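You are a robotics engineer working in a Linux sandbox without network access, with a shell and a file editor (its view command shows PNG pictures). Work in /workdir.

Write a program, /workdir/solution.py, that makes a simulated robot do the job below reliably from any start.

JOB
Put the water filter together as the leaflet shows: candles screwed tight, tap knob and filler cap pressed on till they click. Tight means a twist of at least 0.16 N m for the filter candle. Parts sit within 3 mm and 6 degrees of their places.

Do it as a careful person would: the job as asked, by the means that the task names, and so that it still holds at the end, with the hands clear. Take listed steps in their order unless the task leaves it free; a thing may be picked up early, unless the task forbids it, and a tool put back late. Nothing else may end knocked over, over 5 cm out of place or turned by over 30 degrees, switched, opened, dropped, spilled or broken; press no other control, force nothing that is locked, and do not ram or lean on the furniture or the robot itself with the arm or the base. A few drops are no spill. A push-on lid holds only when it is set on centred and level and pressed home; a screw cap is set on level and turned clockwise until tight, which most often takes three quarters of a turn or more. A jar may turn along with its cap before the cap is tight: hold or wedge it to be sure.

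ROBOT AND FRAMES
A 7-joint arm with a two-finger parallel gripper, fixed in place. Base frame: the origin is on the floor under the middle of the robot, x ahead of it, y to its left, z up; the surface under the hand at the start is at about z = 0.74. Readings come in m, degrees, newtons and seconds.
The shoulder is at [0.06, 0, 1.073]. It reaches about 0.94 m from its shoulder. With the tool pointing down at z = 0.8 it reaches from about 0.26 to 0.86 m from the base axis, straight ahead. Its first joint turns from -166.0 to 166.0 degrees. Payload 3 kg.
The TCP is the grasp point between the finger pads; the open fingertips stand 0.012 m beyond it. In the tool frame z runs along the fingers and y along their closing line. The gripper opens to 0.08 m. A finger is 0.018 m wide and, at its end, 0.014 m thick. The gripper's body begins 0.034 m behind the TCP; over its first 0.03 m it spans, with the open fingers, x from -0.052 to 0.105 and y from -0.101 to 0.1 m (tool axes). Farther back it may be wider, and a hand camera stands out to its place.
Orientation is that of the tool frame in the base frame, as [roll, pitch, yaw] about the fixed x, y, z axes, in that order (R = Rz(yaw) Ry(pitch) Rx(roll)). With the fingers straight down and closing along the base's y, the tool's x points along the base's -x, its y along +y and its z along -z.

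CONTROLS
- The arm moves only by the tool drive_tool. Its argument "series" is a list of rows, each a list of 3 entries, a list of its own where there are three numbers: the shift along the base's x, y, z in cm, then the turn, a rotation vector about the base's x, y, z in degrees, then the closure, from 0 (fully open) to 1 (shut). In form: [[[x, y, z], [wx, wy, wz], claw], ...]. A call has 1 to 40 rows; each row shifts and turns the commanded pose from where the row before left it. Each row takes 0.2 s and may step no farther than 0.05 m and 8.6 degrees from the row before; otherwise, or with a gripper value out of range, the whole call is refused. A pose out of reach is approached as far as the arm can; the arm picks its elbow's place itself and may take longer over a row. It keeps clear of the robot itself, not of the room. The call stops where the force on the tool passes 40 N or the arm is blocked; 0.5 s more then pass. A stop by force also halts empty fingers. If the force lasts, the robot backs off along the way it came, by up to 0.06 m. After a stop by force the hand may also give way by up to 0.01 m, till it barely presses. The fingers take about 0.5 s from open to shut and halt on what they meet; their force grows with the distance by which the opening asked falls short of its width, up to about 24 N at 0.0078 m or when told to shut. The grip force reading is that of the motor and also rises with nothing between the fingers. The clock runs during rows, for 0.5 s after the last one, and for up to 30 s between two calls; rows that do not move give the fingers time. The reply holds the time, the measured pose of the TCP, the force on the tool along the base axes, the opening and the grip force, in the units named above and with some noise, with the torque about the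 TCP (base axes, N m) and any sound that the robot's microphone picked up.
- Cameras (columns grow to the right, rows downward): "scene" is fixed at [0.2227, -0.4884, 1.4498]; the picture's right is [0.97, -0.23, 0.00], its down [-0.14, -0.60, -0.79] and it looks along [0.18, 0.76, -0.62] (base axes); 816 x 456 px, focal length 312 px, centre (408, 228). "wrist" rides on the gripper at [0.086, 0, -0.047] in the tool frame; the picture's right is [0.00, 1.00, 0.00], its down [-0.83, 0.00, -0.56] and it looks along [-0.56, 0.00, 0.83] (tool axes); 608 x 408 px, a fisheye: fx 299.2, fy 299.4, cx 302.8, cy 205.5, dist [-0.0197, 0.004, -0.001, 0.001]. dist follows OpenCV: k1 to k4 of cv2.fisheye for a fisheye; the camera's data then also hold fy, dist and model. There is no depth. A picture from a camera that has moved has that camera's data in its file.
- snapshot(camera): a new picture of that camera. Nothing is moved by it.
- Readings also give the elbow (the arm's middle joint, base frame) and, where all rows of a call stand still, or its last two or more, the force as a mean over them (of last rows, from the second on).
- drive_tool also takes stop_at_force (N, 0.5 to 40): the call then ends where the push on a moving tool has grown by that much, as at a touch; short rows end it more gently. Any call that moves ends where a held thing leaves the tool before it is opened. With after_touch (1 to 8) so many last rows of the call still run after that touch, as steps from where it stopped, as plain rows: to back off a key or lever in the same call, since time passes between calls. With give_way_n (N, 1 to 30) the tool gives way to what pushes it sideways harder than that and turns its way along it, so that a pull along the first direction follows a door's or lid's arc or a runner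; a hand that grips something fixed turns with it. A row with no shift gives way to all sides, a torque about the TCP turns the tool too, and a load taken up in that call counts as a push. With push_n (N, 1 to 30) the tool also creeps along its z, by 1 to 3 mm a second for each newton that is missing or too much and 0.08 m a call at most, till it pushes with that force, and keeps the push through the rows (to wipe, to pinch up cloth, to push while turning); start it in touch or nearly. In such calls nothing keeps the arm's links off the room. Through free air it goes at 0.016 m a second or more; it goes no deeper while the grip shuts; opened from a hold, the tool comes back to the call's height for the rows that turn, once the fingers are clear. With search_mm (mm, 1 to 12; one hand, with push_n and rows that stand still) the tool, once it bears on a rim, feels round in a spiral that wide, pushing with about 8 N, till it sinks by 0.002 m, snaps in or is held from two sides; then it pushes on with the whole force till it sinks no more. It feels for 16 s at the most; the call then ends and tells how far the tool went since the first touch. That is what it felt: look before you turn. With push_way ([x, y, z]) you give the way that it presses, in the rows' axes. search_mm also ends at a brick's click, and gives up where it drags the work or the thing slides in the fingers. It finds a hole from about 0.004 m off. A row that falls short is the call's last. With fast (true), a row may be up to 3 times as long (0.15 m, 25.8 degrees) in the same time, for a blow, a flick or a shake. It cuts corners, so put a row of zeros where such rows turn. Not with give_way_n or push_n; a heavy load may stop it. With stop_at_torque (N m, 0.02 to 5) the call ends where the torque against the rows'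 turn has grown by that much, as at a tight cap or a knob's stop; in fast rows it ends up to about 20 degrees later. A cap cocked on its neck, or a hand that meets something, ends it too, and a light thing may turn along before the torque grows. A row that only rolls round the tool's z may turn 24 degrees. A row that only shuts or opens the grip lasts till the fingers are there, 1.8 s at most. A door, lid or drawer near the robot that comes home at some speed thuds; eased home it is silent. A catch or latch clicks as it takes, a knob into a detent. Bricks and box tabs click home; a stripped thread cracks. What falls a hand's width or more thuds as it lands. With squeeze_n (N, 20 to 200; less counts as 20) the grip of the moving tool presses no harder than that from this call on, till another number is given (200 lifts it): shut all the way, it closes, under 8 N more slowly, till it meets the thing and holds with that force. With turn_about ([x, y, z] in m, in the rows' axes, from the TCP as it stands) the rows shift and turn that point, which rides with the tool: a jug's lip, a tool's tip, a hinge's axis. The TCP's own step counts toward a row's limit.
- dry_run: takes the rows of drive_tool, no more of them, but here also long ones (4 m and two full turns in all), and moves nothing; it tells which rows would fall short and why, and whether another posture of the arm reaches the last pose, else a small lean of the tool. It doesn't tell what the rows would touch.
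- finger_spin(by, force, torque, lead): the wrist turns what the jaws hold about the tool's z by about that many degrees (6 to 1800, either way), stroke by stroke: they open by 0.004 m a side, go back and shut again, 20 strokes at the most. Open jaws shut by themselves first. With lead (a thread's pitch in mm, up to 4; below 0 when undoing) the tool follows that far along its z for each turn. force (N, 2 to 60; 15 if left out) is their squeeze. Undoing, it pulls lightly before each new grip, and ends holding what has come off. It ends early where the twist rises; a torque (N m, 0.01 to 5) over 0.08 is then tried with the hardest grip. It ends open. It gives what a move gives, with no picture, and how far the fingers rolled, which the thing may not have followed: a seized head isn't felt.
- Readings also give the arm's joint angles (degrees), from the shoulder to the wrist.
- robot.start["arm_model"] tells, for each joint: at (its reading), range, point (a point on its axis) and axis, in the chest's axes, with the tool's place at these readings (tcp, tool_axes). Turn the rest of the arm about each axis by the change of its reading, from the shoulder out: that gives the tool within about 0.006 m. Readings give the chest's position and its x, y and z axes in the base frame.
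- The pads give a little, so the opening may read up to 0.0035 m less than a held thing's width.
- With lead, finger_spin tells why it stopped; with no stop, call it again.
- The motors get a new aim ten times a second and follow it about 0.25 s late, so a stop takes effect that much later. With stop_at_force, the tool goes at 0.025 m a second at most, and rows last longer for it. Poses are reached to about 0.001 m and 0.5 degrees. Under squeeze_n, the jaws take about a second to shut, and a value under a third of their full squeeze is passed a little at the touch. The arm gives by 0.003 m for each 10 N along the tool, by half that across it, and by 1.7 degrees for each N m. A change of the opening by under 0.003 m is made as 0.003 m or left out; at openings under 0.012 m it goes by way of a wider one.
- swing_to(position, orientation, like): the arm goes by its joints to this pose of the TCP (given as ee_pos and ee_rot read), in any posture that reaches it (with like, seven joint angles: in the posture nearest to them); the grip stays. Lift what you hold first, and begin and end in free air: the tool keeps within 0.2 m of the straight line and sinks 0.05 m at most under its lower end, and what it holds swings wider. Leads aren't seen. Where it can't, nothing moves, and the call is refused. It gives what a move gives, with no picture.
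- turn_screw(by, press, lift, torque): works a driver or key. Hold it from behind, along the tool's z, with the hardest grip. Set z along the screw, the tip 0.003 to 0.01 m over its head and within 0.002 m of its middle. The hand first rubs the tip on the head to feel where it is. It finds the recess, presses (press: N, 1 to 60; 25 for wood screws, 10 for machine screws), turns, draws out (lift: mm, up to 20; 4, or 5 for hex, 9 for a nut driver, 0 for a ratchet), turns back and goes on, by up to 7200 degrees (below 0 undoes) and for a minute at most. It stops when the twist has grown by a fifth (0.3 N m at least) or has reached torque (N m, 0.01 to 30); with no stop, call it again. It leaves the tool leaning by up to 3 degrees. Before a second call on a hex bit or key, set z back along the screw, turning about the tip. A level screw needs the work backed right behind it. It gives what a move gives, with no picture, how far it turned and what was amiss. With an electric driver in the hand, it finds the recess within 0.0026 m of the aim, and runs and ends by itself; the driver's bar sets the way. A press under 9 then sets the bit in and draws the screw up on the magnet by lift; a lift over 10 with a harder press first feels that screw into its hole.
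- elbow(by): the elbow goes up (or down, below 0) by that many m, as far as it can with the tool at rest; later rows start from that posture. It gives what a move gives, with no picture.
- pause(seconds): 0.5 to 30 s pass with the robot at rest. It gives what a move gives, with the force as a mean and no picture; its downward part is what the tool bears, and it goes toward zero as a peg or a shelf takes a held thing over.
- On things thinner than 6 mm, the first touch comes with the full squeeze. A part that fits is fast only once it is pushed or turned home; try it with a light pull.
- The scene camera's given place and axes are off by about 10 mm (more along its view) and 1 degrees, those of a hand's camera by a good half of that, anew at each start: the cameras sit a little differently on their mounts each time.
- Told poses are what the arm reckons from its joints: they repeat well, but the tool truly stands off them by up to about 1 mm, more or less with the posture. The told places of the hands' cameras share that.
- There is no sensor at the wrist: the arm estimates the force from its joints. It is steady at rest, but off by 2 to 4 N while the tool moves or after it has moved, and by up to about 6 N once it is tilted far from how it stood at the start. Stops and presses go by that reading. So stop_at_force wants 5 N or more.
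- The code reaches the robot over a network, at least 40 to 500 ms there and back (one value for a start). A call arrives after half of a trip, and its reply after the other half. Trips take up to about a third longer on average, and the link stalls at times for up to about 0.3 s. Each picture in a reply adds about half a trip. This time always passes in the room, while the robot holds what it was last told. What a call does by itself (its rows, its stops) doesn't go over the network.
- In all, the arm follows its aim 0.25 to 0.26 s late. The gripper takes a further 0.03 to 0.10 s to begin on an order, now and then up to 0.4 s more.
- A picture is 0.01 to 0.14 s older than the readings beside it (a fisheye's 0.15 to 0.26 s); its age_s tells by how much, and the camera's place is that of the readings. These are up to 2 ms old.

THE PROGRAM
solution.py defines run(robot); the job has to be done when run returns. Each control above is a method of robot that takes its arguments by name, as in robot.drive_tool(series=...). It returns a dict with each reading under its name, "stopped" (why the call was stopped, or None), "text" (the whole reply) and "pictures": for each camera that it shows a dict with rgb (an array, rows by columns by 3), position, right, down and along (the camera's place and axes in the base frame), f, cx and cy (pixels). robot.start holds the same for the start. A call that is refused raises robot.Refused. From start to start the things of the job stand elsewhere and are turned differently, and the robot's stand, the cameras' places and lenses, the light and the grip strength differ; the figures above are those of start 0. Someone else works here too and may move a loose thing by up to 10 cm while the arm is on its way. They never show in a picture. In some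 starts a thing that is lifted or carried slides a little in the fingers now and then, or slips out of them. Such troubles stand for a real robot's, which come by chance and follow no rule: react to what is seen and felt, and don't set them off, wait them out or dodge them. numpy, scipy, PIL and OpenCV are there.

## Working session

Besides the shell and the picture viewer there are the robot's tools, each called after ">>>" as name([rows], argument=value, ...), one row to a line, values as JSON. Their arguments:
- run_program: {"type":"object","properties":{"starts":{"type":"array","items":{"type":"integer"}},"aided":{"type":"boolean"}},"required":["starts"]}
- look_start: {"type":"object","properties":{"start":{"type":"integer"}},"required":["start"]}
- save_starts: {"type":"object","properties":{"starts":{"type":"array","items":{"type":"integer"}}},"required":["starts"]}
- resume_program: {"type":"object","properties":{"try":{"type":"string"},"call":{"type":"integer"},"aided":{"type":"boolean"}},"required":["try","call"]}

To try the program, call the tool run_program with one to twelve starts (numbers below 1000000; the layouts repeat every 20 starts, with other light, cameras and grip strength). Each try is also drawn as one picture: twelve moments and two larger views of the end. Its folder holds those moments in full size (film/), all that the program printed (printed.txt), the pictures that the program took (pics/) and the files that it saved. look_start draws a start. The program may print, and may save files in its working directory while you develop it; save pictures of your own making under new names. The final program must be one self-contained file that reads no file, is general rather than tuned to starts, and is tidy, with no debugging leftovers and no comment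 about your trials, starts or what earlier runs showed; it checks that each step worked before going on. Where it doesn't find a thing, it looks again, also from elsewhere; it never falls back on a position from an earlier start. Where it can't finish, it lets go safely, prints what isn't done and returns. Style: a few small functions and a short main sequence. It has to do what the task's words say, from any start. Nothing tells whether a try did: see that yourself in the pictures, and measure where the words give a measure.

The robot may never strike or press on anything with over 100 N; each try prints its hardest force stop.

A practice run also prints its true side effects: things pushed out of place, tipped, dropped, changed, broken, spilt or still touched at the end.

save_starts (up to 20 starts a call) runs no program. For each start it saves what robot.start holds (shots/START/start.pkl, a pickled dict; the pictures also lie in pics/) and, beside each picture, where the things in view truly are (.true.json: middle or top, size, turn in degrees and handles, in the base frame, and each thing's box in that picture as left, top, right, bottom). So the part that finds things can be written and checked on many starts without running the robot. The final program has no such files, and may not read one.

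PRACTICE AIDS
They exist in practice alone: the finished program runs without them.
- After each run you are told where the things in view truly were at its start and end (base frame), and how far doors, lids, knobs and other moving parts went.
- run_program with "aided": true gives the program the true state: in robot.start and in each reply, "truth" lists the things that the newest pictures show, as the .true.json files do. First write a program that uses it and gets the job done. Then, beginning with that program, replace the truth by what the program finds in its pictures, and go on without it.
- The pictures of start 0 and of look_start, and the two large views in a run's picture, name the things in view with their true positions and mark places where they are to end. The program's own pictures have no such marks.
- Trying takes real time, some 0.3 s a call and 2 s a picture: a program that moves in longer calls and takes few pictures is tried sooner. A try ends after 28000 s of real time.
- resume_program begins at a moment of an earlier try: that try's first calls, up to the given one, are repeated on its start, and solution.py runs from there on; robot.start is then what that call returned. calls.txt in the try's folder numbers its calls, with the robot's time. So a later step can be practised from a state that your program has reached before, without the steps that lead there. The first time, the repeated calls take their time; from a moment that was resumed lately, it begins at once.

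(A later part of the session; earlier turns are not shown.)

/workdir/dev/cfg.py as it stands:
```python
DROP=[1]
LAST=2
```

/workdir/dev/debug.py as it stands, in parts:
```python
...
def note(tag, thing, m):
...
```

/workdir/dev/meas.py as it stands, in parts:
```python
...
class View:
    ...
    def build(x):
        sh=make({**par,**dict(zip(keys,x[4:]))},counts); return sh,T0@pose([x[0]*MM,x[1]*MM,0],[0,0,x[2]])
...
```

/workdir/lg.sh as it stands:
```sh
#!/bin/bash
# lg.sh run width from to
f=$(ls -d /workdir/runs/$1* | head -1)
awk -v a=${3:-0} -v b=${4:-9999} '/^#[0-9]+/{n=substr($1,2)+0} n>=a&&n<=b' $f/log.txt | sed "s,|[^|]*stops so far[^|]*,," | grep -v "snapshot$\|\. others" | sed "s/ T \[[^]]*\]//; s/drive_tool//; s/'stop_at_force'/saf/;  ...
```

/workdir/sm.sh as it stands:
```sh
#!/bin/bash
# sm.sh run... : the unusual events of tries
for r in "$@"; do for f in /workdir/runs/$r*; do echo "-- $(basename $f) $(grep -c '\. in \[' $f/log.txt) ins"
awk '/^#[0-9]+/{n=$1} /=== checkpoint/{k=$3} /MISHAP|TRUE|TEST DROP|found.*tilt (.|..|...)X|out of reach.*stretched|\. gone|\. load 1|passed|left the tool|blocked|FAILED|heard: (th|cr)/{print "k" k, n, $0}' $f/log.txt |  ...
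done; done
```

```bash
cd /workdir; cp -r src /tmp/src_042; cat > build.sh <<'EOF'
#!/bin/bash
# ./build.sh        final program;   ./build.sh dev "cfg lines"   with the development harness
cd /workdir
if [ "$1" = dev ]; then cat src/*.py dev/debug.py > solution.py; echo -e "$2" > dev/cfg.py
else cat src/*.py | grep -v '^ *note(' > solution.py; fi
python3 -m py_compile solution.py; rm -rf __pycache__
EOF
./build.sh; grep -n "note" solution.py; python3 - <<'EOF'
import ast,collections
src=open('/workdir/solution.py').read(); t=ast.parse(src)
c=collections.Counter()
for n in ast.walk(t):
    if isinstance(n,ast.Name) and isinstance(n.ctx,ast.Load): c[n.id]+=1
    if isinstance(n,ast.Attribute) and isinstance(n.ctx,ast.Load): c[n.attr]+=1
for n in ast.walk(t):
    if isinstance(n,(ast.FunctionDef,ast.ClassDef)) and not c[n.name] and n.name not in('run','__init__'): print('unused def',n.name)
    if isinstance(n,ast.Attribute) and isinstance(n.ctx,ast.Store) and not c[n.attr]: print('unused attr',n.attr)
    if isinstance(n,ast.FunctionDef):
        loads={m.id for m in ast.walk(n) if isinstance(m,ast.Name) and isinstance(m.ctx,ast.Load)}
        for m in ast.walk(n):
            if isinstance(m,ast.Name) and isinstance(m.ctx,ast.Store) and m.id not in loads and m.id!='_': print('unused var',n.name,m.id)
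        for a in n.args.args:
            if a.arg not in loads and a.arg!='self': print('unused arg',n.name,a.arg)
for n in t.body:
    if isinstance(n,ast.Assign):
        for m in ast.walk(n.targets[0]):
            if isinstance(m,ast.Name) and not c[m.id]: print('unused global',m.id)
print(len(src.split('\n')), max(map(len,src.split('\n'))))
EOF
grep -h finger_spin runs/039*/log.txt | sed 's/.*\] o/o/; s/ q \[[^]]*\]//; s/[0-9.-]\+/N/g' | sort | uniq -c | sort -rn | head; grep -h finger_spin runs/039_start7[01]/log.txt | cut -c1-330 | head -6
```

```text
1436 133
     50 oN |fingers rolled: N|strokes: N|stopped: the twist at the wrist rose to the torque asked for
     30 oN |fingers rolled: N|strokes: N
#261 finger_spin {'by': 1440, 'force': 24, 'torque': 0.26, 'lead': 1.6}  t586 p [0.4737, 0.6158, 0.9952] F [-0.6, -0.4, 0.0] T [-0.18, 0.03, -0.06] o37.1 q [ 58  40  -4  71   3  69 110] |fingers rolled: 1060.0|strokes: 7
#262 finger_spin {'by': 1440, 'force': 24, 'torque': 0.26, 'lead': 1.6}  t607 p [0.4732, 0.6155, 0.9948] F [-0.1, -0.1, 0.8] T [-0.11, 0.13, -0.07] o36.0 q [ 37  43  29  71 -21  71 -83] |fingers rolled: 31.0|strokes: 2|stopped: the twist at the wrist rose to the torque asked for
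#263 finger_spin {'by': 1440, 'force': 24, 'torque': 0.26, 'lead': 1.6}  t618 p [0.4728, 0.6155, 0.9947] F [-0.5, 0.1, -0.2] T [-0.12, 0.01, -0.03] o36.0 q [ 37  43  29  71 -20  71 -80] |fingers rolled: 2.0|strokes: 2|stopped: the twist at the wrist rose to the torque asked for
#285 finger_spin {'by': 1440, 'force': 24, 'torque': 0.26, 'lead': 1.6}  t717 p [0.5153, 0.5727, 0.9959] F [0.3, -0.3, -0.6] T [-0.11, 0.08, -0.03] o36.4 q [ 53  38  -2  75   0  68 107] |fingers rolled: 1050.0|strokes: 7
#286 finger_spin {'by': 1440, 'force': 24, 'torque': 0.26, 'lead': 1.6}  t740 p [0.5154, 0.5722, 0.995] F [-0.6, -0.2, 1.7] T [-0.11, -0.08, 0.01] o36.7 q [ 32  41  28  74 -20  70 -71] |fingers rolled: 42.0|strokes: 2|stopped: the twist at the wrist rose to the torque asked for
#287 finger_spin {'by': 1440, 'force': 24, 'torque': 0.26, 'lead': 1.6}  t752 p [0.5149, 0.5726, 0.995] F [-0.8, 0.0, -0.2] T [-0.12, -0.09, -0.04] o36.0 q [ 32  40  27  75 -19  69 -66] |fingers rolled: 2.0|strokes: 2|stopped: the twist at the wrist rose to the torque asked for
```

```bash
cd /workdir; grep -h "finger_spin" runs/*/log.txt | grep -o "stopped: .*" | sed 's/[0-9.]\+/N/g' | sort | uniq -c; grep -l "at about" runs/*/log.txt runs/*/printed.txt | head; grep -h "at about" runs/*/log.txt | head -3 | cut -c1-400
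```

```text
      4 stopped: it turns too hard, or the strokes slip, at about N N m
      1 stopped: the grip shut on nothing
      4 stopped: the jaws are shut, and hold nothing
    261 stopped: the twist at the wrist rose to the torque asked for
runs/017_start0/log.txt
#227 finger_spin {'by': 720, 'force': 24, 'torque': 0.5, 'lead': 1.5}  t675 p [0.4732, 0.6155, 0.9972] F [1.4, -0.6, -1.0] T [0.24, 0.24, -0.01] o36.3 q [ 42  42  21  70 -14  71 -24] |fingers rolled: 319.0|strokes: 5|stopped: it turns too hard, or the strokes slip, at about 0.43 N m
#229 finger_spin {'by': 720, 'force': 24, 'torque': 0.7, 'lead': 1.5}  t701 p [0.4729, 0.614, 0.9972] F [1.0, 0.1, -1.2] T [0.03, 0.13, -0.1] o37.0 q [ 40  42  24  71 -16  70 -40] |fingers rolled: 144.0|strokes: 4|stopped: it turns too hard, or the strokes slip, at about 0.39 N m
#231 finger_spin {'by': 720, 'force': 24, 'torque': 1.0, 'lead': 1.5}  t746 p [0.4729, 0.6152, 0.9966] F [1.2, -0.9, -2.1] T [0.14, 0.06, 0.05] o36.1 q [ 40  42  24  72 -16  70 -42] |fingers rolled: 344.0|strokes: 7|stopped: it turns too hard, or the strokes slip, at about 0.37 N m
```

>>> run_program(starts=[1000,1001,1002,1003,1004,1005,1006,1007,1008,1009,1010,1011])

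```text
start 1000: the program ran to its end; ended at 1564 s after 509 calls; force stops 0; side effects: none; picture: runs/043_start1000/film.png
truly, at the start (base frame, m): drip dish middle [0.324, 0.45, 0.747], turned -34.0 degrees; drip grid middle [0.429, 0.383, 0.749], turned -34.0 degrees; clear lower tank middle [0.231, 0.699, 0.79], turned -44.0 degrees; mineral cartridge middle [0.292, 0.549, 0.778], turned -42.0 degrees; blue upper tank middle [0.393, 0.799, 0.778], turned -66.0 degrees; red sealing washer middle [0.55, 0.358, 0.744], turned -12.0 degrees; red sealing washer middle [0.605, 0.31, 0.744], turned -53.0 degrees; red sealing washer middle [0.643, 0.27, 0.744], turned -40.0 degrees; filter cover middle [0.758, 0.42, 0.762], turned -54.0 degrees; green filler sieve middle [0.484, 0.293, 0.755], turned -56.0 degrees; blue tap knob middle [0.654, 0.199, 0.749], turned -48.0 degrees; filter candle middle [0.602, 0.422, 0.777], turned -52.0 degrees; filter candle middle [0.662, 0.335, 0.777], turned -54.0 degrees; filter candle middle [0.725, 0.255, 0.777], turned -61.0 degrees; blue filler cap middle [0.561, 0.223, 0.754], turned -45.0 degrees; filter stand middle [0.488, 0.545, 0.785], turned -45.0 degrees
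truly, at the end (base frame, m): drip dish middle [0.446, 0.504, 0.754], turned -45.0 degrees; drip grid middle [0.445, 0.504, 0.76], turned -44.0 degrees; clear lower tank middle [0.493, 0.551, 0.874], turned -45.0 degrees; mineral cartridge middle [0.514, 0.572, 0.866], turned -31.0 degrees; blue upper tank middle [0.514, 0.573, 0.95], turned -45.0 degrees; filter cover middle [0.514, 0.573, 1.003], turned -45.0 degrees; green filler sieve middle [0.514, 0.572, 1.02], turned -46.0 degrees; blue tap knob middle [0.446, 0.504, 0.871], turned -57.0 degrees; blue filler cap middle [0.514, 0.572, 1.044], turned -14.0 degrees; filter stand middle [0.488, 0.545, 0.785], turned -45.0 degrees
The water filter is put together.

start 1001: the program ran to its end; ended at 1059 s after 391 calls; force stops 0; side effects: none; picture: runs/043_start1001/film.png
truly, at the start (base frame, m): drip dish middle [0.326, 0.451, 0.747], turned -48.0 degrees; drip grid middle [0.442, 0.384, 0.749], turned -33.0 degrees; clear lower tank middle [0.202, 0.695, 0.79], turned -60.0 degrees; mineral cartridge middle [0.269, 0.528, 0.778], turned -43.0 degrees; blue upper tank middle [0.341, 0.825, 0.778], turned -60.0 degrees; red sealing washer middle [0.534, 0.342, 0.744], turned -39.0 degrees; red sealing washer middle [0.627, 0.328, 0.744], turned -36.0 degrees; red sealing washer middle [0.663, 0.271, 0.744], turned -69.0 degrees; filter cover middle [0.794, 0.438, 0.762], turned -57.0 degrees; green filler sieve middle [0.484, 0.292, 0.755], turned -42.0 degrees; blue tap knob middle [0.65, 0.166, 0.749], turned -58.0 degrees; filter candle middle [0.605, 0.388, 0.777], turned -50.0 degrees; filter candle middle [0.695, 0.357, 0.777], turned -25.0 degrees; filter candle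 middle [0.767, 0.303, 0.777], turned -69.0 degrees; blue filler cap middle [0.552, 0.246, 0.754], turned -45.0 degrees
truly, at the end (base frame, m): drip dish middle [0.446, 0.504, 0.754], turned -45.0 degrees; drip grid middle [0.446, 0.504, 0.76], turned -45.0 degrees; clear lower tank middle [0.494, 0.55, 0.874], turned -45.0 degrees; mineral cartridge middle [0.515, 0.572, 0.866], turned -53.0 degrees; blue upper tank middle [0.515, 0.571, 0.95], turned -45.0 degrees; filter cover middle [0.515, 0.572, 1.003], turned -44.0 degrees; green filler sieve middle [0.515, 0.572, 1.02], turned -61.0 degrees; blue tap knob middle [0.447, 0.503, 0.871], turned 41.0 degrees; blue filler cap middle [0.515, 0.572, 1.044], turned -24.0 degrees
The water filter is put together.

start 1002: the program ran to its end; ended at 982 s after 330 calls; force stops 0; side effects: none; picture: runs/043_start1002/film.png
truly, at the start (base frame, m): drip dish middle [0.315, 0.495, 0.747], turned -12.0 degrees; drip grid middle [0.423, 0.366, 0.749], turned -45.0 degrees; clear lower tank middle [0.206, 0.706, 0.79], turned -46.0 degrees; mineral cartridge middle [0.348, 0.616, 0.778], turned -38.0 degrees; blue upper tank middle [0.391, 0.839, 0.778], turned -19.0 degrees; red sealing washer middle [0.52, 0.37, 0.744], turned -42.0 degrees; red sealing washer middle [0.595, 0.301, 0.744], turned -45.0 degrees; red sealing washer middle [0.685, 0.241, 0.744], turned -41.0 degrees; filter cover middle [0.723, 0.43, 0.762], turned -54.0 degrees; green filler sieve middle [0.494, 0.283, 0.755], turned -60.0 degrees; blue tap knob middle [0.601, 0.152, 0.749], turned -46.0 degrees; filter candle middle [0.604, 0.373, 0.777], turned -56.0 degrees; filter candle middle [0.662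, 0.324, 0.777], turned -48.0 degrees; filter candle middle [0.731, 0.274, 0.777], turned -54.0 degrees; blue filler cap middle [0.577, 0.232, 0.754], turned -39.0 degrees
truly, at the end (base frame, m): drip dish middle [0.447, 0.504, 0.754], turned -45.0 degrees; drip grid middle [0.448, 0.505, 0.76], turned -45.0 degrees; clear lower tank middle [0.494, 0.552, 0.874], turned -45.0 degrees; mineral cartridge middle [0.516, 0.573, 0.866], turned 62.0 degrees; blue upper tank middle [0.515, 0.573, 0.95], turned -45.0 degrees; filter cover middle [0.514, 0.573, 1.003], turned -45.0 degrees; green filler sieve middle [0.514, 0.574, 1.02], turned -61.0 degrees; blue tap knob middle [0.446, 0.504, 0.871], turned 55.0 degrees; blue filler cap middle [0.514, 0.574, 1.044], turned -19.0 degrees
The water filter is put together.

start 1003: the program ran to its end; ended at 1249 s after 464 calls; force stops 0; side effects: none; picture: runs/043_start1003/film.png
truly, at the start (base frame, m): drip dish middle [0.31, 0.455, 0.747], turned -48.0 degrees; drip grid middle [0.415, 0.398, 0.749], turned -50.0 degrees; clear lower tank middle [0.212, 0.692, 0.79], turned -41.0 degrees; mineral cartridge middle [0.274, 0.551, 0.778], turned -54.0 degrees; blue upper tank middle [0.438, 0.819, 0.778], turned -40.0 degrees; red sealing washer middle [0.554, 0.346, 0.744], turned -65.0 degrees; red sealing washer middle [0.607, 0.31, 0.744], turned -44.0 degrees; red sealing washer middle [0.693, 0.23, 0.744], turned -23.0 degrees; filter cover middle [0.783, 0.422, 0.762], turned -56.0 degrees; green filler sieve middle [0.484, 0.31, 0.755], turned -44.0 degrees; blue tap knob middle [0.664, 0.185, 0.749], turned -39.0 degrees; filter candle middle [0.573, 0.415, 0.777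], turned -30.0 degrees; filter candle middle [0.66, 0.369, 0.777], turned -44.0 degrees; filter candle middle [0.733, 0.275, 0.777], turned -33.0 degrees; blue filler cap middle [0.558, 0.234, 0.754], turned -52.0 degrees
truly, at the end (base frame, m): drip dish middle [0.447, 0.503, 0.754], turned -45.0 degrees; drip grid middle [0.447, 0.503, 0.76], turned -45.0 degrees; clear lower tank middle [0.494, 0.551, 0.874], turned -45.0 degrees; mineral cartridge middle [0.515, 0.573, 0.866], turned -73.0 degrees; blue upper tank middle [0.514, 0.572, 0.95], turned -45.0 degrees; filter cover middle [0.514, 0.573, 1.003], turned -45.0 degrees; green filler sieve middle [0.513, 0.572, 1.02], turned -33.0 degrees; blue tap knob middle [0.446, 0.503, 0.871], turned 81.0 degrees; blue filler cap middle [0.513, 0.572, 1.044], turned -21.0 degrees
The water filter is put together.

start 1004: the program ran to its end; ended at 1022 s after 329 calls; force stops 0; side effects: none; picture: runs/043_start1004/film.png
truly, at the start (base frame, m): drip dish middle [0.334, 0.459, 0.747], turned -23.0 degrees; drip grid middle [0.395, 0.371, 0.749], turned -38.0 degrees; clear lower tank middle [0.222, 0.682, 0.79], turned -34.0 degrees; mineral cartridge middle [0.258, 0.52, 0.778], turned -35.0 degrees; blue upper tank middle [0.394, 0.783, 0.778], turned -59.0 degrees; red sealing washer middle [0.517, 0.357, 0.744], turned -25.0 degrees; red sealing washer middle [0.599, 0.304, 0.744], turned -33.0 degrees; red sealing washer middle [0.645, 0.204, 0.744], turned -44.0 degrees; filter cover middle [0.782, 0.454, 0.762], turned -47.0 degrees; green filler sieve middle [0.459, 0.313, 0.755], turned -52.0 degrees; blue tap knob middle [0.696, 0.236, 0.749], turned -9.0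 degrees; filter candle middle [0.607, 0.414, 0.777], turned -58.0 degrees; filter candle middle [0.652, 0.347, 0.777], turned -52.0 degrees; filter candle middle [0.749, 0.271, 0.777], turned -40.0 degrees; blue filler cap middle [0.549, 0.254, 0.754], turned -47.0 degrees; filter stand middle [0.488, 0.544, 0.785], turned -45.0 degrees
truly, at the end (base frame, m): drip dish middle [0.447, 0.504, 0.754], turned -46.0 degrees; drip grid middle [0.447, 0.504, 0.76], turned -47.0 degrees; clear lower tank middle [0.494, 0.551, 0.874], turned -45.0 degrees; mineral cartridge middle [0.515, 0.572, 0.866], turned -54.0 degrees; blue upper tank middle [0.515, 0.572, 0.95], turned -44.0 degrees; filter cover middle [0.515, 0.572, 1.003], turned -44.0 degrees; green filler sieve middle [0.515, 0.573, 1.02], turned -42.0 degrees; blue tap knob middle [0.446, 0.503, 0.871], turned 70.0 degrees; blue filler cap middle [0.515, 0.573, 1.044], turned -26.0 degrees; filter stand middle [0.488, 0.545, 0.785], turned -45.0 degrees
The water filter is put together.

start 1005: the program ran to its end; ended at 1055 s after 330 calls; force stops 0; side effects: none; picture: runs/043_start1005/film.png
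truly, at the start (base frame, m): drip dish middle [0.332, 0.46, 0.747], turned -58.0 degrees; drip grid middle [0.442, 0.379, 0.749], turned -50.0 degrees; clear lower tank middle [0.193, 0.676, 0.79], turned -57.0 degrees; mineral cartridge middle [0.277, 0.538, 0.778], turned -38.0 degrees; blue upper tank middle [0.383, 0.784, 0.778], turned -65.0 degrees; red sealing washer middle [0.536, 0.336, 0.744], turned -46.0 degrees; red sealing washer middle [0.618, 0.316, 0.744], turned -41.0 degrees; red sealing washer middle [0.611, 0.249, 0.744], turned -45.0 degrees; filter cover middle [0.765, 0.475, 0.762], turned -18.0 degrees; green filler sieve middle [0.483, 0.287, 0.755], turned -39.0 degrees; blue tap knob middle [0.668, 0.2, 0.749], turned -45.0 degrees; filter candle middle [0.576, 0.405, 0.777], turned -67.0 degrees; filter candle middle [0.663, 0.358, 0.777], turned -57.0 degrees; filter candle middle [0.705, 0.295, 0.777], turned -20.0 degrees; blue filler cap middle [0.544, 0.228, 0.754], turned -49.0 degrees
truly, at the end (base frame, m): drip dish middle [0.447, 0.504, 0.754], turned -45.0 degrees; drip grid middle [0.447, 0.504, 0.76], turned -45.0 degrees; clear lower tank middle [0.494, 0.552, 0.874], turned -45.0 degrees; mineral cartridge middle [0.515, 0.573, 0.866], turned -58.0 degrees; blue upper tank middle [0.515, 0.573, 0.95], turned -45.0 degrees; filter cover middle [0.516, 0.574, 1.003], turned -45.0 degrees; green filler sieve middle [0.515, 0.573, 1.02], turned -39.0 degrees; blue tap knob middle [0.447, 0.504, 0.871], turned 75.0 degrees; blue filler cap middle [0.515, 0.573, 1.044], turned -18.0 degrees
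The water filter is put together.

start 1006: the program ran to its end; ended at 1002 s after 338 calls; force stops 0; side effects: none; picture: runs/043_start1006/film.png
truly, at the start (base frame, m): drip dish middle [0.327, 0.456, 0.747], turned -33.0 degrees; drip grid middle [0.43, 0.364, 0.749], turned -53.0 degrees; clear lower tank middle [0.206, 0.69, 0.79], turned -24.0 degrees; mineral cartridge middle [0.272, 0.53, 0.778], turned -47.0 degrees; blue upper tank middle [0.409, 0.819, 0.778], turned -42.0 degrees; red sealing washer middle [0.546, 0.352, 0.744], turned -29.0 degrees; red sealing washer middle [0.59, 0.295, 0.744], turned -43.0 degrees; red sealing washer middle [0.652, 0.28, 0.744], turned -53.0 degrees; filter cover middle [0.774, 0.469, 0.762], turned -38.0 degrees; green filler sieve middle [0.49, 0.289, 0.755], turned -37.0 degrees; blue tap knob middle [0.618, 0.135, 0.749], turned -56.0 degrees; filter candle middle [0.609, 0.394, 0.777], turned -57.0 degrees; filter candle middle [0.667, 0.361, 0.777], turned -64.0 degrees; filter candle middle [0.753, 0.281, 0.777], turned -22.0 degrees; blue filler cap middle [0.543, 0.227, 0.754], turned -43.0 degrees
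truly, at the end (base frame, m): drip dish middle [0.448, 0.503, 0.754], turned -45.0 degrees; drip grid middle [0.448, 0.504, 0.76], turned -45.0 degrees; clear lower tank middle [0.494, 0.551, 0.874], turned -45.0 degrees; mineral cartridge middle [0.514, 0.573, 0.866], turned -57.0 degrees; blue upper tank middle [0.515, 0.572, 0.95], turned -45.0 degrees; filter cover middle [0.515, 0.572, 1.003], turned -45.0 degrees; green filler sieve middle [0.514, 0.572, 1.02], turned -36.0 degrees; blue tap knob middle [0.447, 0.503, 0.871], turned 54.0 degrees; blue filler cap middle [0.514, 0.572, 1.044], turned -22.0 degrees
The water filter is put together.

start 1007: the program ran to its end; ended at 943 s after 326 calls; force stops 0; side effects: none; picture: runs/043_start1007/film.png
truly, at the start (base frame, m): drip dish middle [0.348, 0.464, 0.747], turned -58.0 degrees; drip grid middle [0.444, 0.388, 0.749], turned -37.0 degrees; clear lower tank middle [0.188, 0.668, 0.79], turned -53.0 degrees; mineral cartridge middle [0.252, 0.525, 0.778], turned -61.0 degrees; blue upper tank middle [0.39, 0.817, 0.778], turned -39.0 degrees; red sealing washer middle [0.55, 0.354, 0.744], turned -21.0 degrees; red sealing washer middle [0.595, 0.301, 0.744], turned -45.0 degrees; red sealing washer middle [0.678, 0.267, 0.744], turned -48.0 degrees; filter cover middle [0.711, 0.431, 0.762], turned -42.0 degrees; green filler sieve middle [0.474, 0.298, 0.755], turned -48.0 degrees; blue tap knob middle [0.646, 0.144, 0.749], turned -12.0 degrees; filter candle middle [0.587, 0.404, 0.777], turned -32.0 degrees; filter candle middle [0.655, 0.329, 0.777], turned -29.0 degrees; filter candle middle [0.766, 0.275, 0.777], turned -46.0 degrees; blue filler cap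 middle [0.57, 0.234, 0.754], turned -49.0 degrees
truly, at the end (base frame, m): drip dish middle [0.447, 0.504, 0.754], turned -45.0 degrees; drip grid middle [0.448, 0.504, 0.76], turned -44.0 degrees; clear lower tank middle [0.494, 0.551, 0.874], turned -45.0 degrees; mineral cartridge middle [0.515, 0.572, 0.866], turned -70.0 degrees; blue upper tank middle [0.515, 0.572, 0.95], turned -44.0 degrees; filter cover middle [0.515, 0.573, 1.003], turned -44.0 degrees; green filler sieve middle [0.514, 0.574, 1.02], turned -38.0 degrees; blue tap knob middle [0.447, 0.503, 0.871], turned 98.0 degrees; blue filler cap middle [0.514, 0.574, 1.044], turned -18.0 degrees
The water filter is put together.

start 1008: the program ran to its end; ended at 1341 s after 521 calls; force stops 0; side effects: none; picture: runs/043_start1008/film.png
truly, at the start (base frame, m): drip dish middle [0.291, 0.5, 0.747], turned -42.0 degrees; drip grid middle [0.373, 0.419, 0.749], turned -33.0 degrees; clear lower tank middle [0.206, 0.681, 0.79], turned -39.0 degrees; mineral cartridge middle [0.317, 0.59, 0.778], turned -63.0 degrees; blue upper tank middle [0.4, 0.793, 0.778], turned -71.0 degrees; red sealing washer middle [0.546, 0.33, 0.744], turned -49.0 degrees; red sealing washer middle [0.507, 0.271, 0.744], turned -13.0 degrees; red sealing washer middle [0.617, 0.317, 0.744], turned -21.0 degrees; filter cover middle [0.762, 0.395, 0.762], turned -36.0 degrees; green filler sieve middle [0.441, 0.336, 0.755], turned -58.0 degrees; blue tap knob middle [0.625, 0.193, 0.749], turned -42.0 degrees; filter candle middle [0.573, 0.416, 0.777], turned -43.0 degrees; filter candle middle [0.618, 0.46, 0.777], turned -61.0 degrees; filter candle middle [0.701, 0.299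, 0.777], turned -61.0 degrees; blue filler cap middle [0.557, 0.226, 0.754], turned -46.0 degrees; filter stand middle [0.488, 0.545, 0.785], turned -45.0 degrees
truly, at the end (base frame, m): drip dish middle [0.446, 0.504, 0.754], turned -45.0 degrees; drip grid middle [0.446, 0.504, 0.76], turned -45.0 degrees; clear lower tank middle [0.494, 0.552, 0.874], turned -45.0 degrees; mineral cartridge middle [0.515, 0.573, 0.866], turned -113.0 degrees; blue upper tank middle [0.398, 0.792, 0.778], turned -74.0 degrees; red sealing washer middle [0.546, 0.33, 0.744], turned -49.0 degrees; red sealing washer middle [0.507, 0.271, 0.744], turned -13.0 degrees; red sealing washer middle [0.617, 0.317, 0.744], turned -21.0 degrees; filter cover middle [0.762, 0.395, 0.762], turned -36.0 degrees; green filler sieve middle [0.441, 0.336, 0.755], turned -58.0 degrees; blue tap knob middle [0.447, 0.504, 0.871], turned 77.0 degrees; filter candle middle [0.165, 0.646, 0.777], turned -2.0 degrees; filter candle middle [0.24, 0.529, 0.777], turned -81.0 degrees; filter candle middle [0.701, 0.299, 0.777], turned -61.0 degrees; blue filler cap middle [0.557, 0.226, 0.754], turned -46.0 degrees; filter stand middle [0.488, 0.545, 0.785], turned -45.0 degrees
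Stopped: the upper tank doesn't get into its seat. Not fitted: upper tank, sealing washer, sealing washer, sealing washer, filter candle, filter candle, filter candle, cover, filler sieve, filler cap.

start 1009: the program ran to its end; ended at 1022 s after 337 calls; force stops 0; side effects: none; picture: runs/043_start1009/film.png
truly, at the start (base frame, m): drip dish middle [0.575, 0.098, 0.747], turned -81.0 degrees; drip grid middle [0.56, -0.023, 0.749], turned -101.0 degrees; clear lower tank middle [0.656, 0.359, 0.79], turned -89.0 degrees; mineral cartridge middle [0.625, 0.193, 0.778], turned -70.0 degrees; blue upper tank middle [0.852, 0.279, 0.778], turned -84.0 degrees; red sealing washer middle [0.712, -0.129, 0.744], turned -104.0 degrees; red sealing washer middle [0.654, -0.184, 0.744], turned -93.0 degrees; red sealing washer middle [0.651, -0.264, 0.744], turned -87.0 degrees; filter cover middle [0.842, -0.272, 0.762], turned -87.0 degrees; green filler sieve middle [0.545, -0.138, 0.755], turned -98.0 degrees; blue tap knob middle [0.602, -0.352, 0.749], turned -98.0 degrees; filter candle middle [0.775, -0.126, 0.777], turned -94.0 degrees; filter candle middle [0.737, -0.229, 0.777], turned -98.0 degrees; filter candle middle [0.674, -0.339, 0.777], turned -77.0 degrees; blue filler cap middle [0.566, -0.247, 0.754], turned -86.0 degrees
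truly, at the end (base frame, m): drip dish middle [0.672, 0.04, 0.754], turned -91.0 degrees; drip grid middle [0.673, 0.04, 0.76], turned -90.0 degrees; clear lower tank middle [0.739, 0.04, 0.874], turned -90.0 degrees; mineral cartridge middle [0.769, 0.04, 0.866], turned -116.0 degrees; blue upper tank middle [0.77, 0.04, 0.95], turned -91.0 degrees; filter cover middle [0.77, 0.04, 1.003], turned -91.0 degrees; green filler sieve middle [0.769, 0.041, 1.02], turned -79.0 degrees; blue tap knob middle [0.672, 0.041, 0.871], turned 31.0 degrees; blue filler cap middle [0.769, 0.041, 1.044], turned -47.0 degrees
The water filter is put together.

start 1010: the program ran to its end; ended at 1089 s after 353 calls; force stops 0; side effects: none; picture: runs/043_start1010/film.png
truly, at the start (base frame, m): drip dish middle [0.33, 0.451, 0.747], turned -50.0 degrees; drip grid middle [0.42, 0.358, 0.749], turned -61.0 degrees; clear lower tank middle [0.178, 0.674, 0.79], turned -39.0 degrees; mineral cartridge middle [0.258, 0.535, 0.778], turned -21.0 degrees; blue upper tank middle [0.407, 0.808, 0.778], turned -66.0 degrees; red sealing washer middle [0.583, 0.373, 0.744], turned -42.0 degrees; red sealing washer middle [0.619, 0.298, 0.744], turned -48.0 degrees; red sealing washer middle [0.709, 0.27, 0.744], turned -73.0 degrees; filter cover middle [0.761, 0.474, 0.762], turned -46.0 degrees; green filler sieve middle [0.499, 0.304, 0.755], turned -40.0 degrees; blue tap knob middle [0.682, 0.155, 0.749], turned -71.0 degrees; filter candle middle [0.602, 0.436, 0.777], turned -35.0 degrees; filter candle middle [0.665, 0.342, 0.777], turned -42.0 degrees; filter candle middle [0.761, 0.32, 0.777], turned -36.0 degrees; blue filler cap middle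 [0.545, 0.227, 0.754], turned -49.0 degrees
truly, at the end (base frame, m): drip dish middle [0.447, 0.504, 0.754], turned -45.0 degrees; drip grid middle [0.447, 0.504, 0.76], turned -45.0 degrees; clear lower tank middle [0.494, 0.551, 0.874], turned -45.0 degrees; mineral cartridge middle [0.515, 0.572, 0.866], turned -41.0 degrees; blue upper tank middle [0.516, 0.572, 0.95], turned -45.0 degrees; filter cover middle [0.516, 0.572, 1.003], turned -45.0 degrees; green filler sieve middle [0.515, 0.573, 1.02], turned -29.0 degrees; blue tap knob middle [0.447, 0.504, 0.871], turned 39.0 degrees; blue filler cap middle [0.515, 0.573, 1.044], turned -29.0 degrees
The water filter is put together.

start 1011: the program ran to its end; ended at 1018 s after 334 calls; force stops 0; side effects: none; picture: runs/043_start1011/film.png
truly, at the start (base frame, m): drip dish middle [0.337, 0.47, 0.747], turned -40.0 degrees; drip grid middle [0.43, 0.405, 0.749], turned -46.0 degrees; clear lower tank middle [0.183, 0.679, 0.79], turned -40.0 degrees; mineral cartridge middle [0.275, 0.548, 0.778], turned -33.0 degrees; blue upper tank middle [0.419, 0.823, 0.778], turned -21.0 degrees; red sealing washer middle [0.532, 0.343, 0.744], turned -32.0 degrees; red sealing washer middle [0.58, 0.319, 0.744], turned -46.0 degrees; red sealing washer middle [0.739, 0.266, 0.744], turned -36.0 degrees; filter cover middle [0.782, 0.397, 0.762], turned -37.0 degrees; green filler sieve middle [0.465, 0.32, 0.755], turned -48.0 degrees; blue tap knob middle [0.661, 0.196, 0.749], turned -72.0 degrees; filter candle middle [0.593, 0.384, 0.777], turned -54.0 degrees; filter candle middle [0.67, 0.507, 0.777], turned -18.0 degrees; filter candle middle [0.687, 0.306,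 0.777], turned -77.0 degrees; blue filler cap middle [0.545, 0.243, 0.754], turned -75.0 degrees; filter stand middle [0.488, 0.544, 0.785], turned -45.0 degrees
truly, at the end (base frame, m): drip dish middle [0.447, 0.504, 0.754], turned -45.0 degrees; drip grid middle [0.448, 0.504, 0.76], turned -45.0 degrees; clear lower tank middle [0.494, 0.551, 0.874], turned -45.0 degrees; mineral cartridge middle [0.516, 0.572, 0.866], turned -44.0 degrees; blue upper tank middle [0.515, 0.572, 0.95], turned -46.0 degrees; filter cover middle [0.515, 0.572, 1.003], turned -45.0 degrees; green filler sieve middle [0.515, 0.572, 1.02], turned -38.0 degrees; blue tap knob middle [0.446, 0.504, 0.871], turned 30.0 degrees; blue filler cap middle [0.515, 0.572, 1.044], turned -48.0 degrees; filter stand middle [0.488, 0.544, 0.785], turned -45.0 degrees
The water filter is put together.
```

```bash
cd /workdir; cp solution.py /tmp/solution_043.py; head -c 600 runs/043_start1008/calls.txt; echo; sed -n '165,215p' runs/043_start1008/calls.txt | cut -c1-170; ls runs/043_start1008/pics | wc -l; ls runs/043_start1008/pics | sed -n '100,104p'
```

```text
1 2.3 s drive_tool
2 2.5 s snapshot
3 5.5 s drive_tool
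4 5.8 s snapshot
5 8.6 s drive_tool
6 8.8 s snapshot
7 14.7 s drive_tool
8 14.9 s snapshot
9 19.6 s drive_tool
10 19.8 s snapshot
11 24.5 s drive_tool
12 24.8 s snapshot
13 29.1 s drive_tool
14 29.3 s snapshot
15 33.5 s drive_tool
16 33.7 s snapshot
17 38.0 s drive_tool
18 39.9 s swing_to
19 41.8 s drive_tool
20 42.0 s snapshot
21 74.8 s drive_tool
22 75.0 s snapshot
23 81.8 s drive_tool
24 82.0 s snapshot
25 84.9 s drive_tool
26 89.4 s drive_tool
27 89.6 s snapshot
28 94.3 s drive_tool
29 94.5 s snapshot
30 99.0 s drive_tool
31 100.4 s sw
165 407.0 s snapshot
166 412.8 s drive_tool
167 413.0 s snapshot
168 416.3 s drive_tool
169 417.8 s drive_tool
170 419.9 s drive_tool
171 424.9 s drive_tool
172 425.1 s snapshot
173 430.1 s drive_tool
174 430.4 s snapshot
175 435.4 s drive_tool
176 435.6 s snapshot
177 440.3 s drive_tool
178 440.5 s snapshot
179 445.1 s drive_tool
180 446.7 s swing_to
181 448.6 s drive_tool
182 448.8 s snapshot
183 453.5 s drive_tool
184 453.6 s snapshot
185 464.7 s drive_tool
186 464.9 s snapshot
187 470.9 s drive_tool
188 471.1 s snapshot
189 474.0 s drive_tool
190 475.9 s drive_tool
191 476.1 s snapshot
192 482.0 s drive_tool
193 483.4 s swing_to
194 485.4 s drive_tool
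195 485.6 s snapshot
196 491.3 s drive_tool
197 491.5 s snapshot
198 495.1 s drive_tool
199 496.7 s drive_tool
200 498.8 s drive_tool
201 503.7 s drive_tool
202 503.9 s snapshot
203 509.0 s drive_tool
204 509.2 s snapshot
205 514.4 s drive_tool
206 514.6 s snapshot
207 519.3 s drive_tool
208 519.6 s snapshot
209 524.2 s drive_tool
210 525.9 s swing_to
211 527.8 s drive_tool
212 528.0 s snapshot
213 532.7 s drive_tool
214 532.9 s snapshot
215 544.0 s drive_tool
376
168_wrist.png
172_wrist.json
172_wrist.png
175_wrist.json
175_wrist.png
```

View /workdir/runs/043_start1008/film.png

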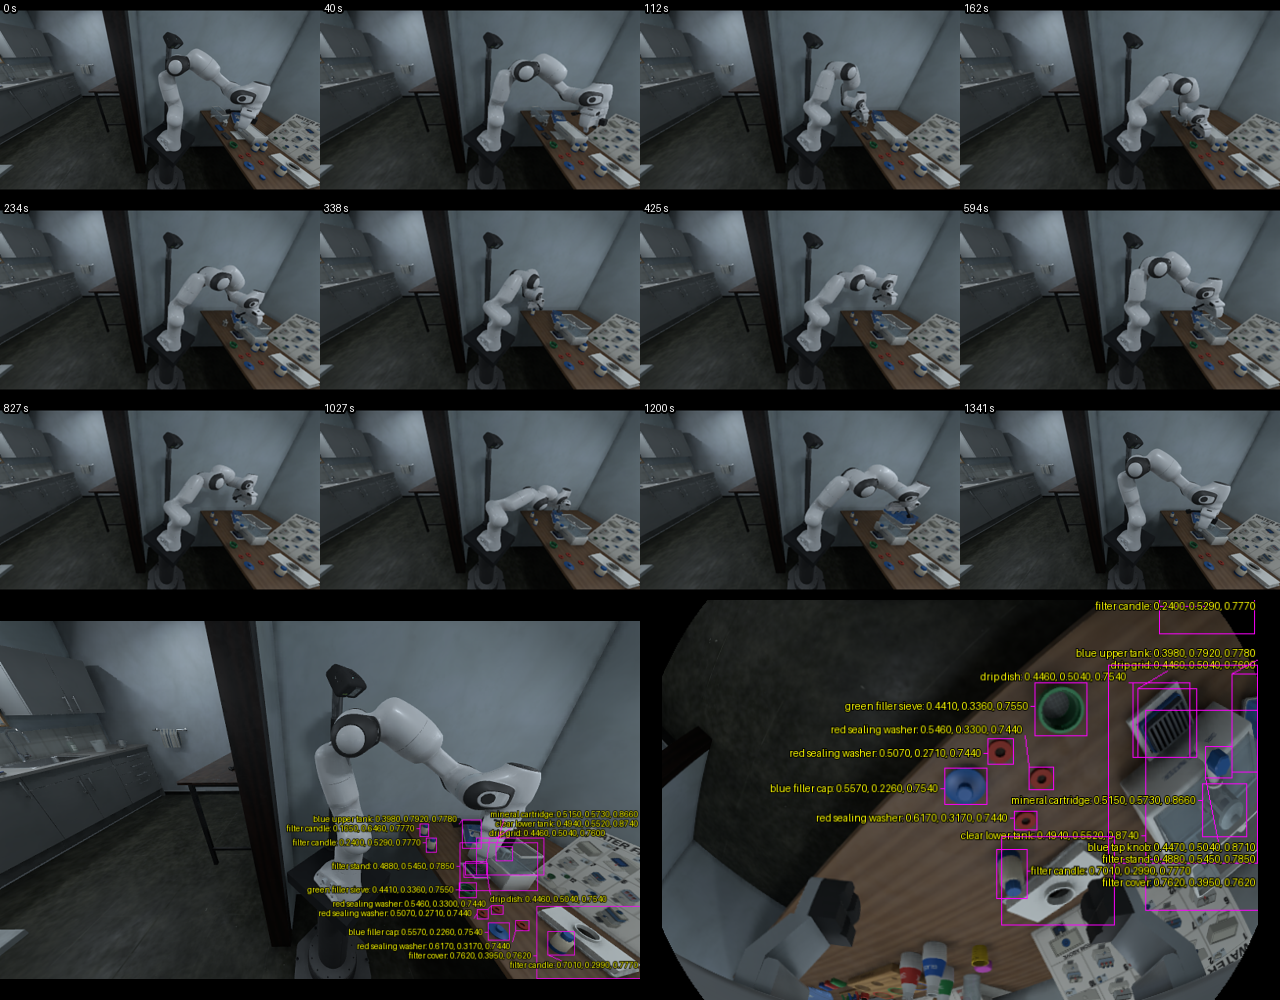

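```bash
cd /workdir; ./build.sh dev ""
```

```text
(no output)
```

>>> run_program(starts=[1008,1000,1003], aided=true)

```text
start 1008: the program ran to its end; ended at 1283 s after 508 calls; force stops 0; side effects: none; picture: runs/044_start1008/film.png
truly, at the start (base frame, m): drip dish middle [0.291, 0.5, 0.747], turned -42.0 degrees; drip grid middle [0.373, 0.419, 0.749], turned -33.0 degrees; clear lower tank middle [0.206, 0.681, 0.79], turned -39.0 degrees; mineral cartridge middle [0.317, 0.59, 0.778], turned -63.0 degrees; blue upper tank middle [0.4, 0.793, 0.778], turned -71.0 degrees; red sealing washer middle [0.546, 0.33, 0.744], turned -49.0 degrees; red sealing washer middle [0.507, 0.271, 0.744], turned -13.0 degrees; red sealing washer middle [0.617, 0.317, 0.744], turned -21.0 degrees; filter cover middle [0.762, 0.395, 0.762], turned -36.0 degrees; green filler sieve middle [0.441, 0.336, 0.755], turned -58.0 degrees; blue tap knob middle [0.625, 0.193, 0.749], turned -42.0 degrees; filter candle middle [0.573, 0.416, 0.777], turned -43.0 degrees; filter candle middle [0.618, 0.46, 0.777], turned -61.0 degrees; filter candle middle [0.701, 0.299, 0.777], turned -61.0 degrees; blue filler cap middle [0.557, 0.226, 0.754], turned -46.0 degrees; filter stand middle [0.488, 0.545, 0.785], turned -45.0 degrees
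truly, at the end (base frame, m): drip dish middle [0.446, 0.504, 0.754], turned -45.0 degrees; drip grid middle [0.446, 0.504, 0.76], turned -45.0 degrees; clear lower tank middle [0.494, 0.551, 0.874], turned -45.0 degrees; mineral cartridge middle [0.516, 0.572, 0.866], turned -103.0 degrees; blue upper tank middle [0.398, 0.793, 0.778], turned -76.0 degrees; red sealing washer middle [0.546, 0.33, 0.744], turned -49.0 degrees; red sealing washer middle [0.507, 0.271, 0.744], turned -13.0 degrees; red sealing washer middle [0.617, 0.317, 0.744], turned -21.0 degrees; filter cover middle [0.762, 0.395, 0.762], turned -36.0 degrees; green filler sieve middle [0.441, 0.336, 0.755], turned -58.0 degrees; blue tap knob middle [0.447, 0.504, 0.871], turned 78.0 degrees; filter candle middle [0.166, 0.649, 0.777], turned -3.0 degrees; filter candle middle [0.239, 0.531, 0.777], turned -81.0 degrees; filter candle middle [0.701, 0.299, 0.777], turned -61.0 degrees; blue filler cap middle [0.557, 0.226, 0.754], turned -46.0 degrees; filter stand middle [0.488, 0.545, 0.785], turned -45.0 degrees
FAILED Trouble("the upper tank doesn't get into its seat")

start 1000: the program ran to its end; ended at 1356 s after 460 calls; force stops 0; side effects: none; picture: runs/044_start1000/film.png
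truly, at the start (base frame, m): drip dish middle [0.324, 0.45, 0.747], turned -34.0 degrees; drip grid middle [0.429, 0.383, 0.749], turned -34.0 degrees; clear lower tank middle [0.231, 0.699, 0.79], turned -44.0 degrees; mineral cartridge middle [0.292, 0.549, 0.778], turned -42.0 degrees; blue upper tank middle [0.393, 0.799, 0.778], turned -66.0 degrees; red sealing washer middle [0.55, 0.358, 0.744], turned -12.0 degrees; red sealing washer middle [0.605, 0.31, 0.744], turned -53.0 degrees; red sealing washer middle [0.643, 0.27, 0.744], turned -40.0 degrees; filter cover middle [0.758, 0.42, 0.762], turned -54.0 degrees; green filler sieve middle [0.484, 0.293, 0.755], turned -56.0 degrees; blue tap knob middle [0.654, 0.199, 0.749], turned -48.0 degrees; filter candle middle [0.602, 0.422, 0.777], turned -52.0 degrees; filter candle middle [0.662, 0.335, 0.777], turned -54.0 degrees; filter candle middle [0.725, 0.255, 0.777], turned -61.0 degrees; blue filler cap middle [0.561, 0.223, 0.754], turned -45.0 degrees; filter stand middle [0.488, 0.545, 0.785], turned -45.0 degrees
truly, at the end (base frame, m): drip dish middle [0.446, 0.503, 0.754], turned -45.0 degrees; drip grid middle [0.446, 0.503, 0.76], turned -46.0 degrees; clear lower tank middle [0.493, 0.551, 0.874], turned -45.0 degrees; mineral cartridge middle [0.515, 0.573, 0.866], turned -22.0 degrees; blue upper tank middle [0.514, 0.572, 0.95], turned -45.0 degrees; filter cover middle [0.515, 0.573, 1.003], turned -45.0 degrees; green filler sieve middle [0.515, 0.573, 1.02], turned -45.0 degrees; blue tap knob middle [0.446, 0.503, 0.871], turned -57.0 degrees; blue filler cap middle [0.515, 0.573, 1.044], turned -14.0 degrees; filter stand middle [0.488, 0.545, 0.785], turned -45.0 degrees
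DONE

start 1003: the program ran to its end; ended at 1001 s after 356 calls; force stops 0; side effects: none; picture: runs/044_start1003/film.png
truly, at the start (base frame, m): drip dish middle [0.31, 0.455, 0.747], turned -48.0 degrees; drip grid middle [0.415, 0.398, 0.749], turned -50.0 degrees; clear lower tank middle [0.212, 0.692, 0.79], turned -41.0 degrees; mineral cartridge middle [0.274, 0.551, 0.778], turned -54.0 degrees; blue upper tank middle [0.438, 0.819, 0.778], turned -40.0 degrees; red sealing washer middle [0.554, 0.346, 0.744], turned -65.0 degrees; red sealing washer middle [0.607, 0.31, 0.744], turned -44.0 degrees; red sealing washer middle [0.693, 0.23, 0.744], turned -23.0 degrees; filter cover middle [0.783, 0.422, 0.762], turned -56.0 degrees; green filler sieve middle [0.484, 0.31, 0.755], turned -44.0 degrees; blue tap knob middle [0.664, 0.185, 0.749], turned -39.0 degrees; filter candle middle [0.573, 0.415, 0.777], turned -30.0 degrees; filter candle middle [0.66, 0.369, 0.777], turned -44.0 degrees; filter candle middle [0.733, 0.275, 0.777], turned -33.0 degrees; blue filler cap middle [0.558, 0.234, 0.754], turned -52.0 degrees
truly, at the end (base frame, m): drip dish middle [0.447, 0.504, 0.754], turned -46.0 degrees; drip grid middle [0.447, 0.504, 0.76], turned -46.0 degrees; clear lower tank middle [0.494, 0.551, 0.874], turned -45.0 degrees; mineral cartridge middle [0.515, 0.573, 0.866], turned -64.0 degrees; blue upper tank middle [0.515, 0.572, 0.95], turned -46.0 degrees; filter cover middle [0.516, 0.572, 1.003], turned -46.0 degrees; green filler sieve middle [0.515, 0.573, 1.02], turned -34.0 degrees; blue tap knob middle [0.446, 0.504, 0.871], turned 81.0 degrees; blue filler cap middle [0.515, 0.573, 1.044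], turned -22.0 degrees
DONE
```

```bash
cd /workdir; N=8 ./sm.sh 044; grep checkpoint runs/044_start1008/log.txt | tail -2; c=$(grep "checkpoint 5" runs/044_start1008/log.txt | awk '{print $5}'); ./lg.sh 044_start1008 170 $c $((c+20))
```

```text
-- 044_start1000 21 ins
k1 #49 . MISHAP grid m0.00 S [72.7 -195.3 0.] H [-8.6 0.3 34.8] err [47.9 -31.9 -0.3] tilt 0
k5 #209 . MISHAP tank m0.00 S [-0.1 -0.6 84.] H [49.9 -51.3 182.2] err [-0.1 0.1 -0.8] tilt 0
k5 #235 . load 1 2.0 px 0.54 tank m0.69 S [-247.1 84.8 46.7] H [0.1 -46.3 62.6] err [-0.9 0.9 0.1] tilt 18
k6 #250 #250 {} t608 p [0.5495, 0.3587, 0.7562] F [-0.7, 1.5, 0.0] o30.1 |stopped in row 3: the held thing left the tool; the comm
k8 #290 #290 {} t698 p [0.643, 0.2697, 0.7567] F [-1.3, 1.8, 0.3] o25.9 |stopped in row 3: the held thing left the tool; the comma
k8 #292 . MISHAP washer m0.00 S [303.4 -123.6 -0.] H [-0.4 1.1 17.5] err [-0.2 0.7 -0.8] tilt 0
-- 044_start1003 15 ins
k6 #153 . MISHAP washer m0.00 S [249.3 -120.9 0.] H [0.5 -0.3 17.5] err [52.9 -35.7 -0.7] tilt 0
-- 044_start1008 5 ins
k0 #36 . load 1 1.4 px 0.06 dish m0.60 S [0.1 -97.5 14.7] H [-6.9 38.5 21.3] err [-0.1 -0.5 0.1] tilt 1
k5 #154 . MISHAP tank m0.00 S [0.2 -0.5 84.] H [51.7 -43.8 180.1] err [-0.5 0.1 0.4] tilt 0
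k5 #184 . MISHAP tank m0.00 S [0.5 0.3 84.] H [48.7 -44.5 182.6] err [0.2 0.5 0.4] tilt 0
k5 #214 . MISHAP tank m0.00 S [0.4 0.2 84.] H [47.5 -44.2 182.] err [0.1 0.5 0.4] tilt 0
k5 #244 . MISHAP tank m0.00 S [0.5 0.3 84.] H [47.9 -44.1 181.3] err [0.2 0.5 0.4] tilt 0
k5 #270 . load 1 2.3 px 0.25 tank m0.58 S [-238.7 72.9 30.5] H [14.7 -45.9 58.8] err [-0.1 0.2 0.9] tilt 0
k5 #274 . MISHAP tank m0.00 S [0.3 0.2 84.] H [50.8 -44.1 180.1] err [0. 0.6 0.4] tilt 0
k5 #304 . MISHAP tank m0.00 S [0.5 0. 84.] H [49.4 -44.7 182.4] err [0.1 0.3 0.4] tilt 0
=== checkpoint 4 call 101 cpu 39
=== checkpoint 5 call 118 cpu 41
#118 {} t267 p [0.5144, 0.5723, 0.9513] F [0.2, 0.2, 1.7] o21.2 
=== checkpoint 5 call 118 cpu 41
#119 {} t277 p [0.5734, 0.4169, 0.888] F [0.5, 0.7, 0.7] o44.2 
 . confirm rival 0.77 candle m0.77 S [151.2 -69.8 0.] up [-0. -0.] yaw -0.0 H [0.8 1.7 147.6] err [-0.5 0.4 0.4] tilt 0
#121 {saf: 6} t282 p [0.5722, 0.417, 0.8135] F [0.4, 1.8, 2.6] o44.2 
 . confirm rival 0.66 candle m0.66 S [151.4 -69.9 0.] up [-0. -0.] yaw -0.0 H [0.9 -0.2 73.1] err [-0.4 0.2 0.4] tilt 0
 . joint candle m0.72 S [151.3 -69.9 0.] up [-0. -0.] yaw -0.0 H [0.8 -0.2 73.1] err [-0.4 0.3 0.4] tilt 0
#123 {} t284 p [0.5722, 0.4171, 0.8135] F [0.3, 1.7, 2.3] o23.2 
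#124 {} t286 p [0.5715, 0.4168, 0.8435] F [-0.6, 0.5, -0.4] o23.2 
 . load 0 0.4 px 0.00 candle m0.62 S [151.2 -70.6 30.3] up [-0.3 -0.1] yaw 0.0 H [1.1 -0.2 72.8] err [-0.2 0.9 0.7] tilt 1
#126 {} t293 p [0.1647, 0.6492, 0.8522] F [-0.3, 0.1, 0.0] o23.2 
 . load 0 0.1 px 0.00 candle m0.63 S [-301.7 -193.1 39.1] up [0.6 -0.] yaw 39.4 H [1.2 -0.1 72.7] err [-0.9 -0.1 0.5] tilt 1
#128 {saf: 5} t297 p [0.1647, 0.649, 0.8134] F [0.6, 1.1, 1.8] o23.2  12: FORCE
#129 {} t298 p [0.1647, 0.6489, 0.8134] F [0.8, 1.0, 1.5] o29.2 
#130 {} t300 p [0.165, 0.6486, 0.8632] F [1.0, -0.1, -0.6] o29.2 
 . confirm rival 0.75 candle m0.75 S [-300.7 -193.1 -0.] up [-0. -0.] yaw 39.7 H [1.2 -0.7 122.8] err [-0.4 -0.5 0.4] tilt 0
#132 {} t316 p [0.6191, 0.4612, 0.8883] F [-0.1, 1.4, 0.2] o44.2 
 . confirm rival 0.78 candle m0.78 S [151.5 -7.1 0.] up [-0. -0.] yaw -0.0 H [20.6 2.2 146.5] err [-1. 0.5 0.4] tilt 0
#134 {saf: 6} t321 p [0.6166, 0.4595, 0.8136] F [-0.7, 0.3, 0.6] o44.2 
#135 {saf: 6} t324 p [0.6179, 0.4594, 0.813] F [0.8, 0.5, 0.5] o44.2 
 . confirm rival 0.70 candle m0.70 S [151.3 -7.4 0.] up [-0. -0.] yaw -0.0 H [8.3 0.1 72.2] err [-1.3 0.5 0.4] tilt 0
 . joint candle m0.72 S [151.3 -7.3 0.] up [-0. -0.] yaw -0.0 H [8.4 0. 72.1] err [-1.2 0.5 0.4] tilt 0
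#137 {} t326 p [0.618, 0.4595, 0.8134] F [0.9, 1.2, 1.1] o22.8 
#138 {} t328 p [0.6182, 0.4595, 0.843] F [0.1, 2.0, -0.7] o22.8 
```

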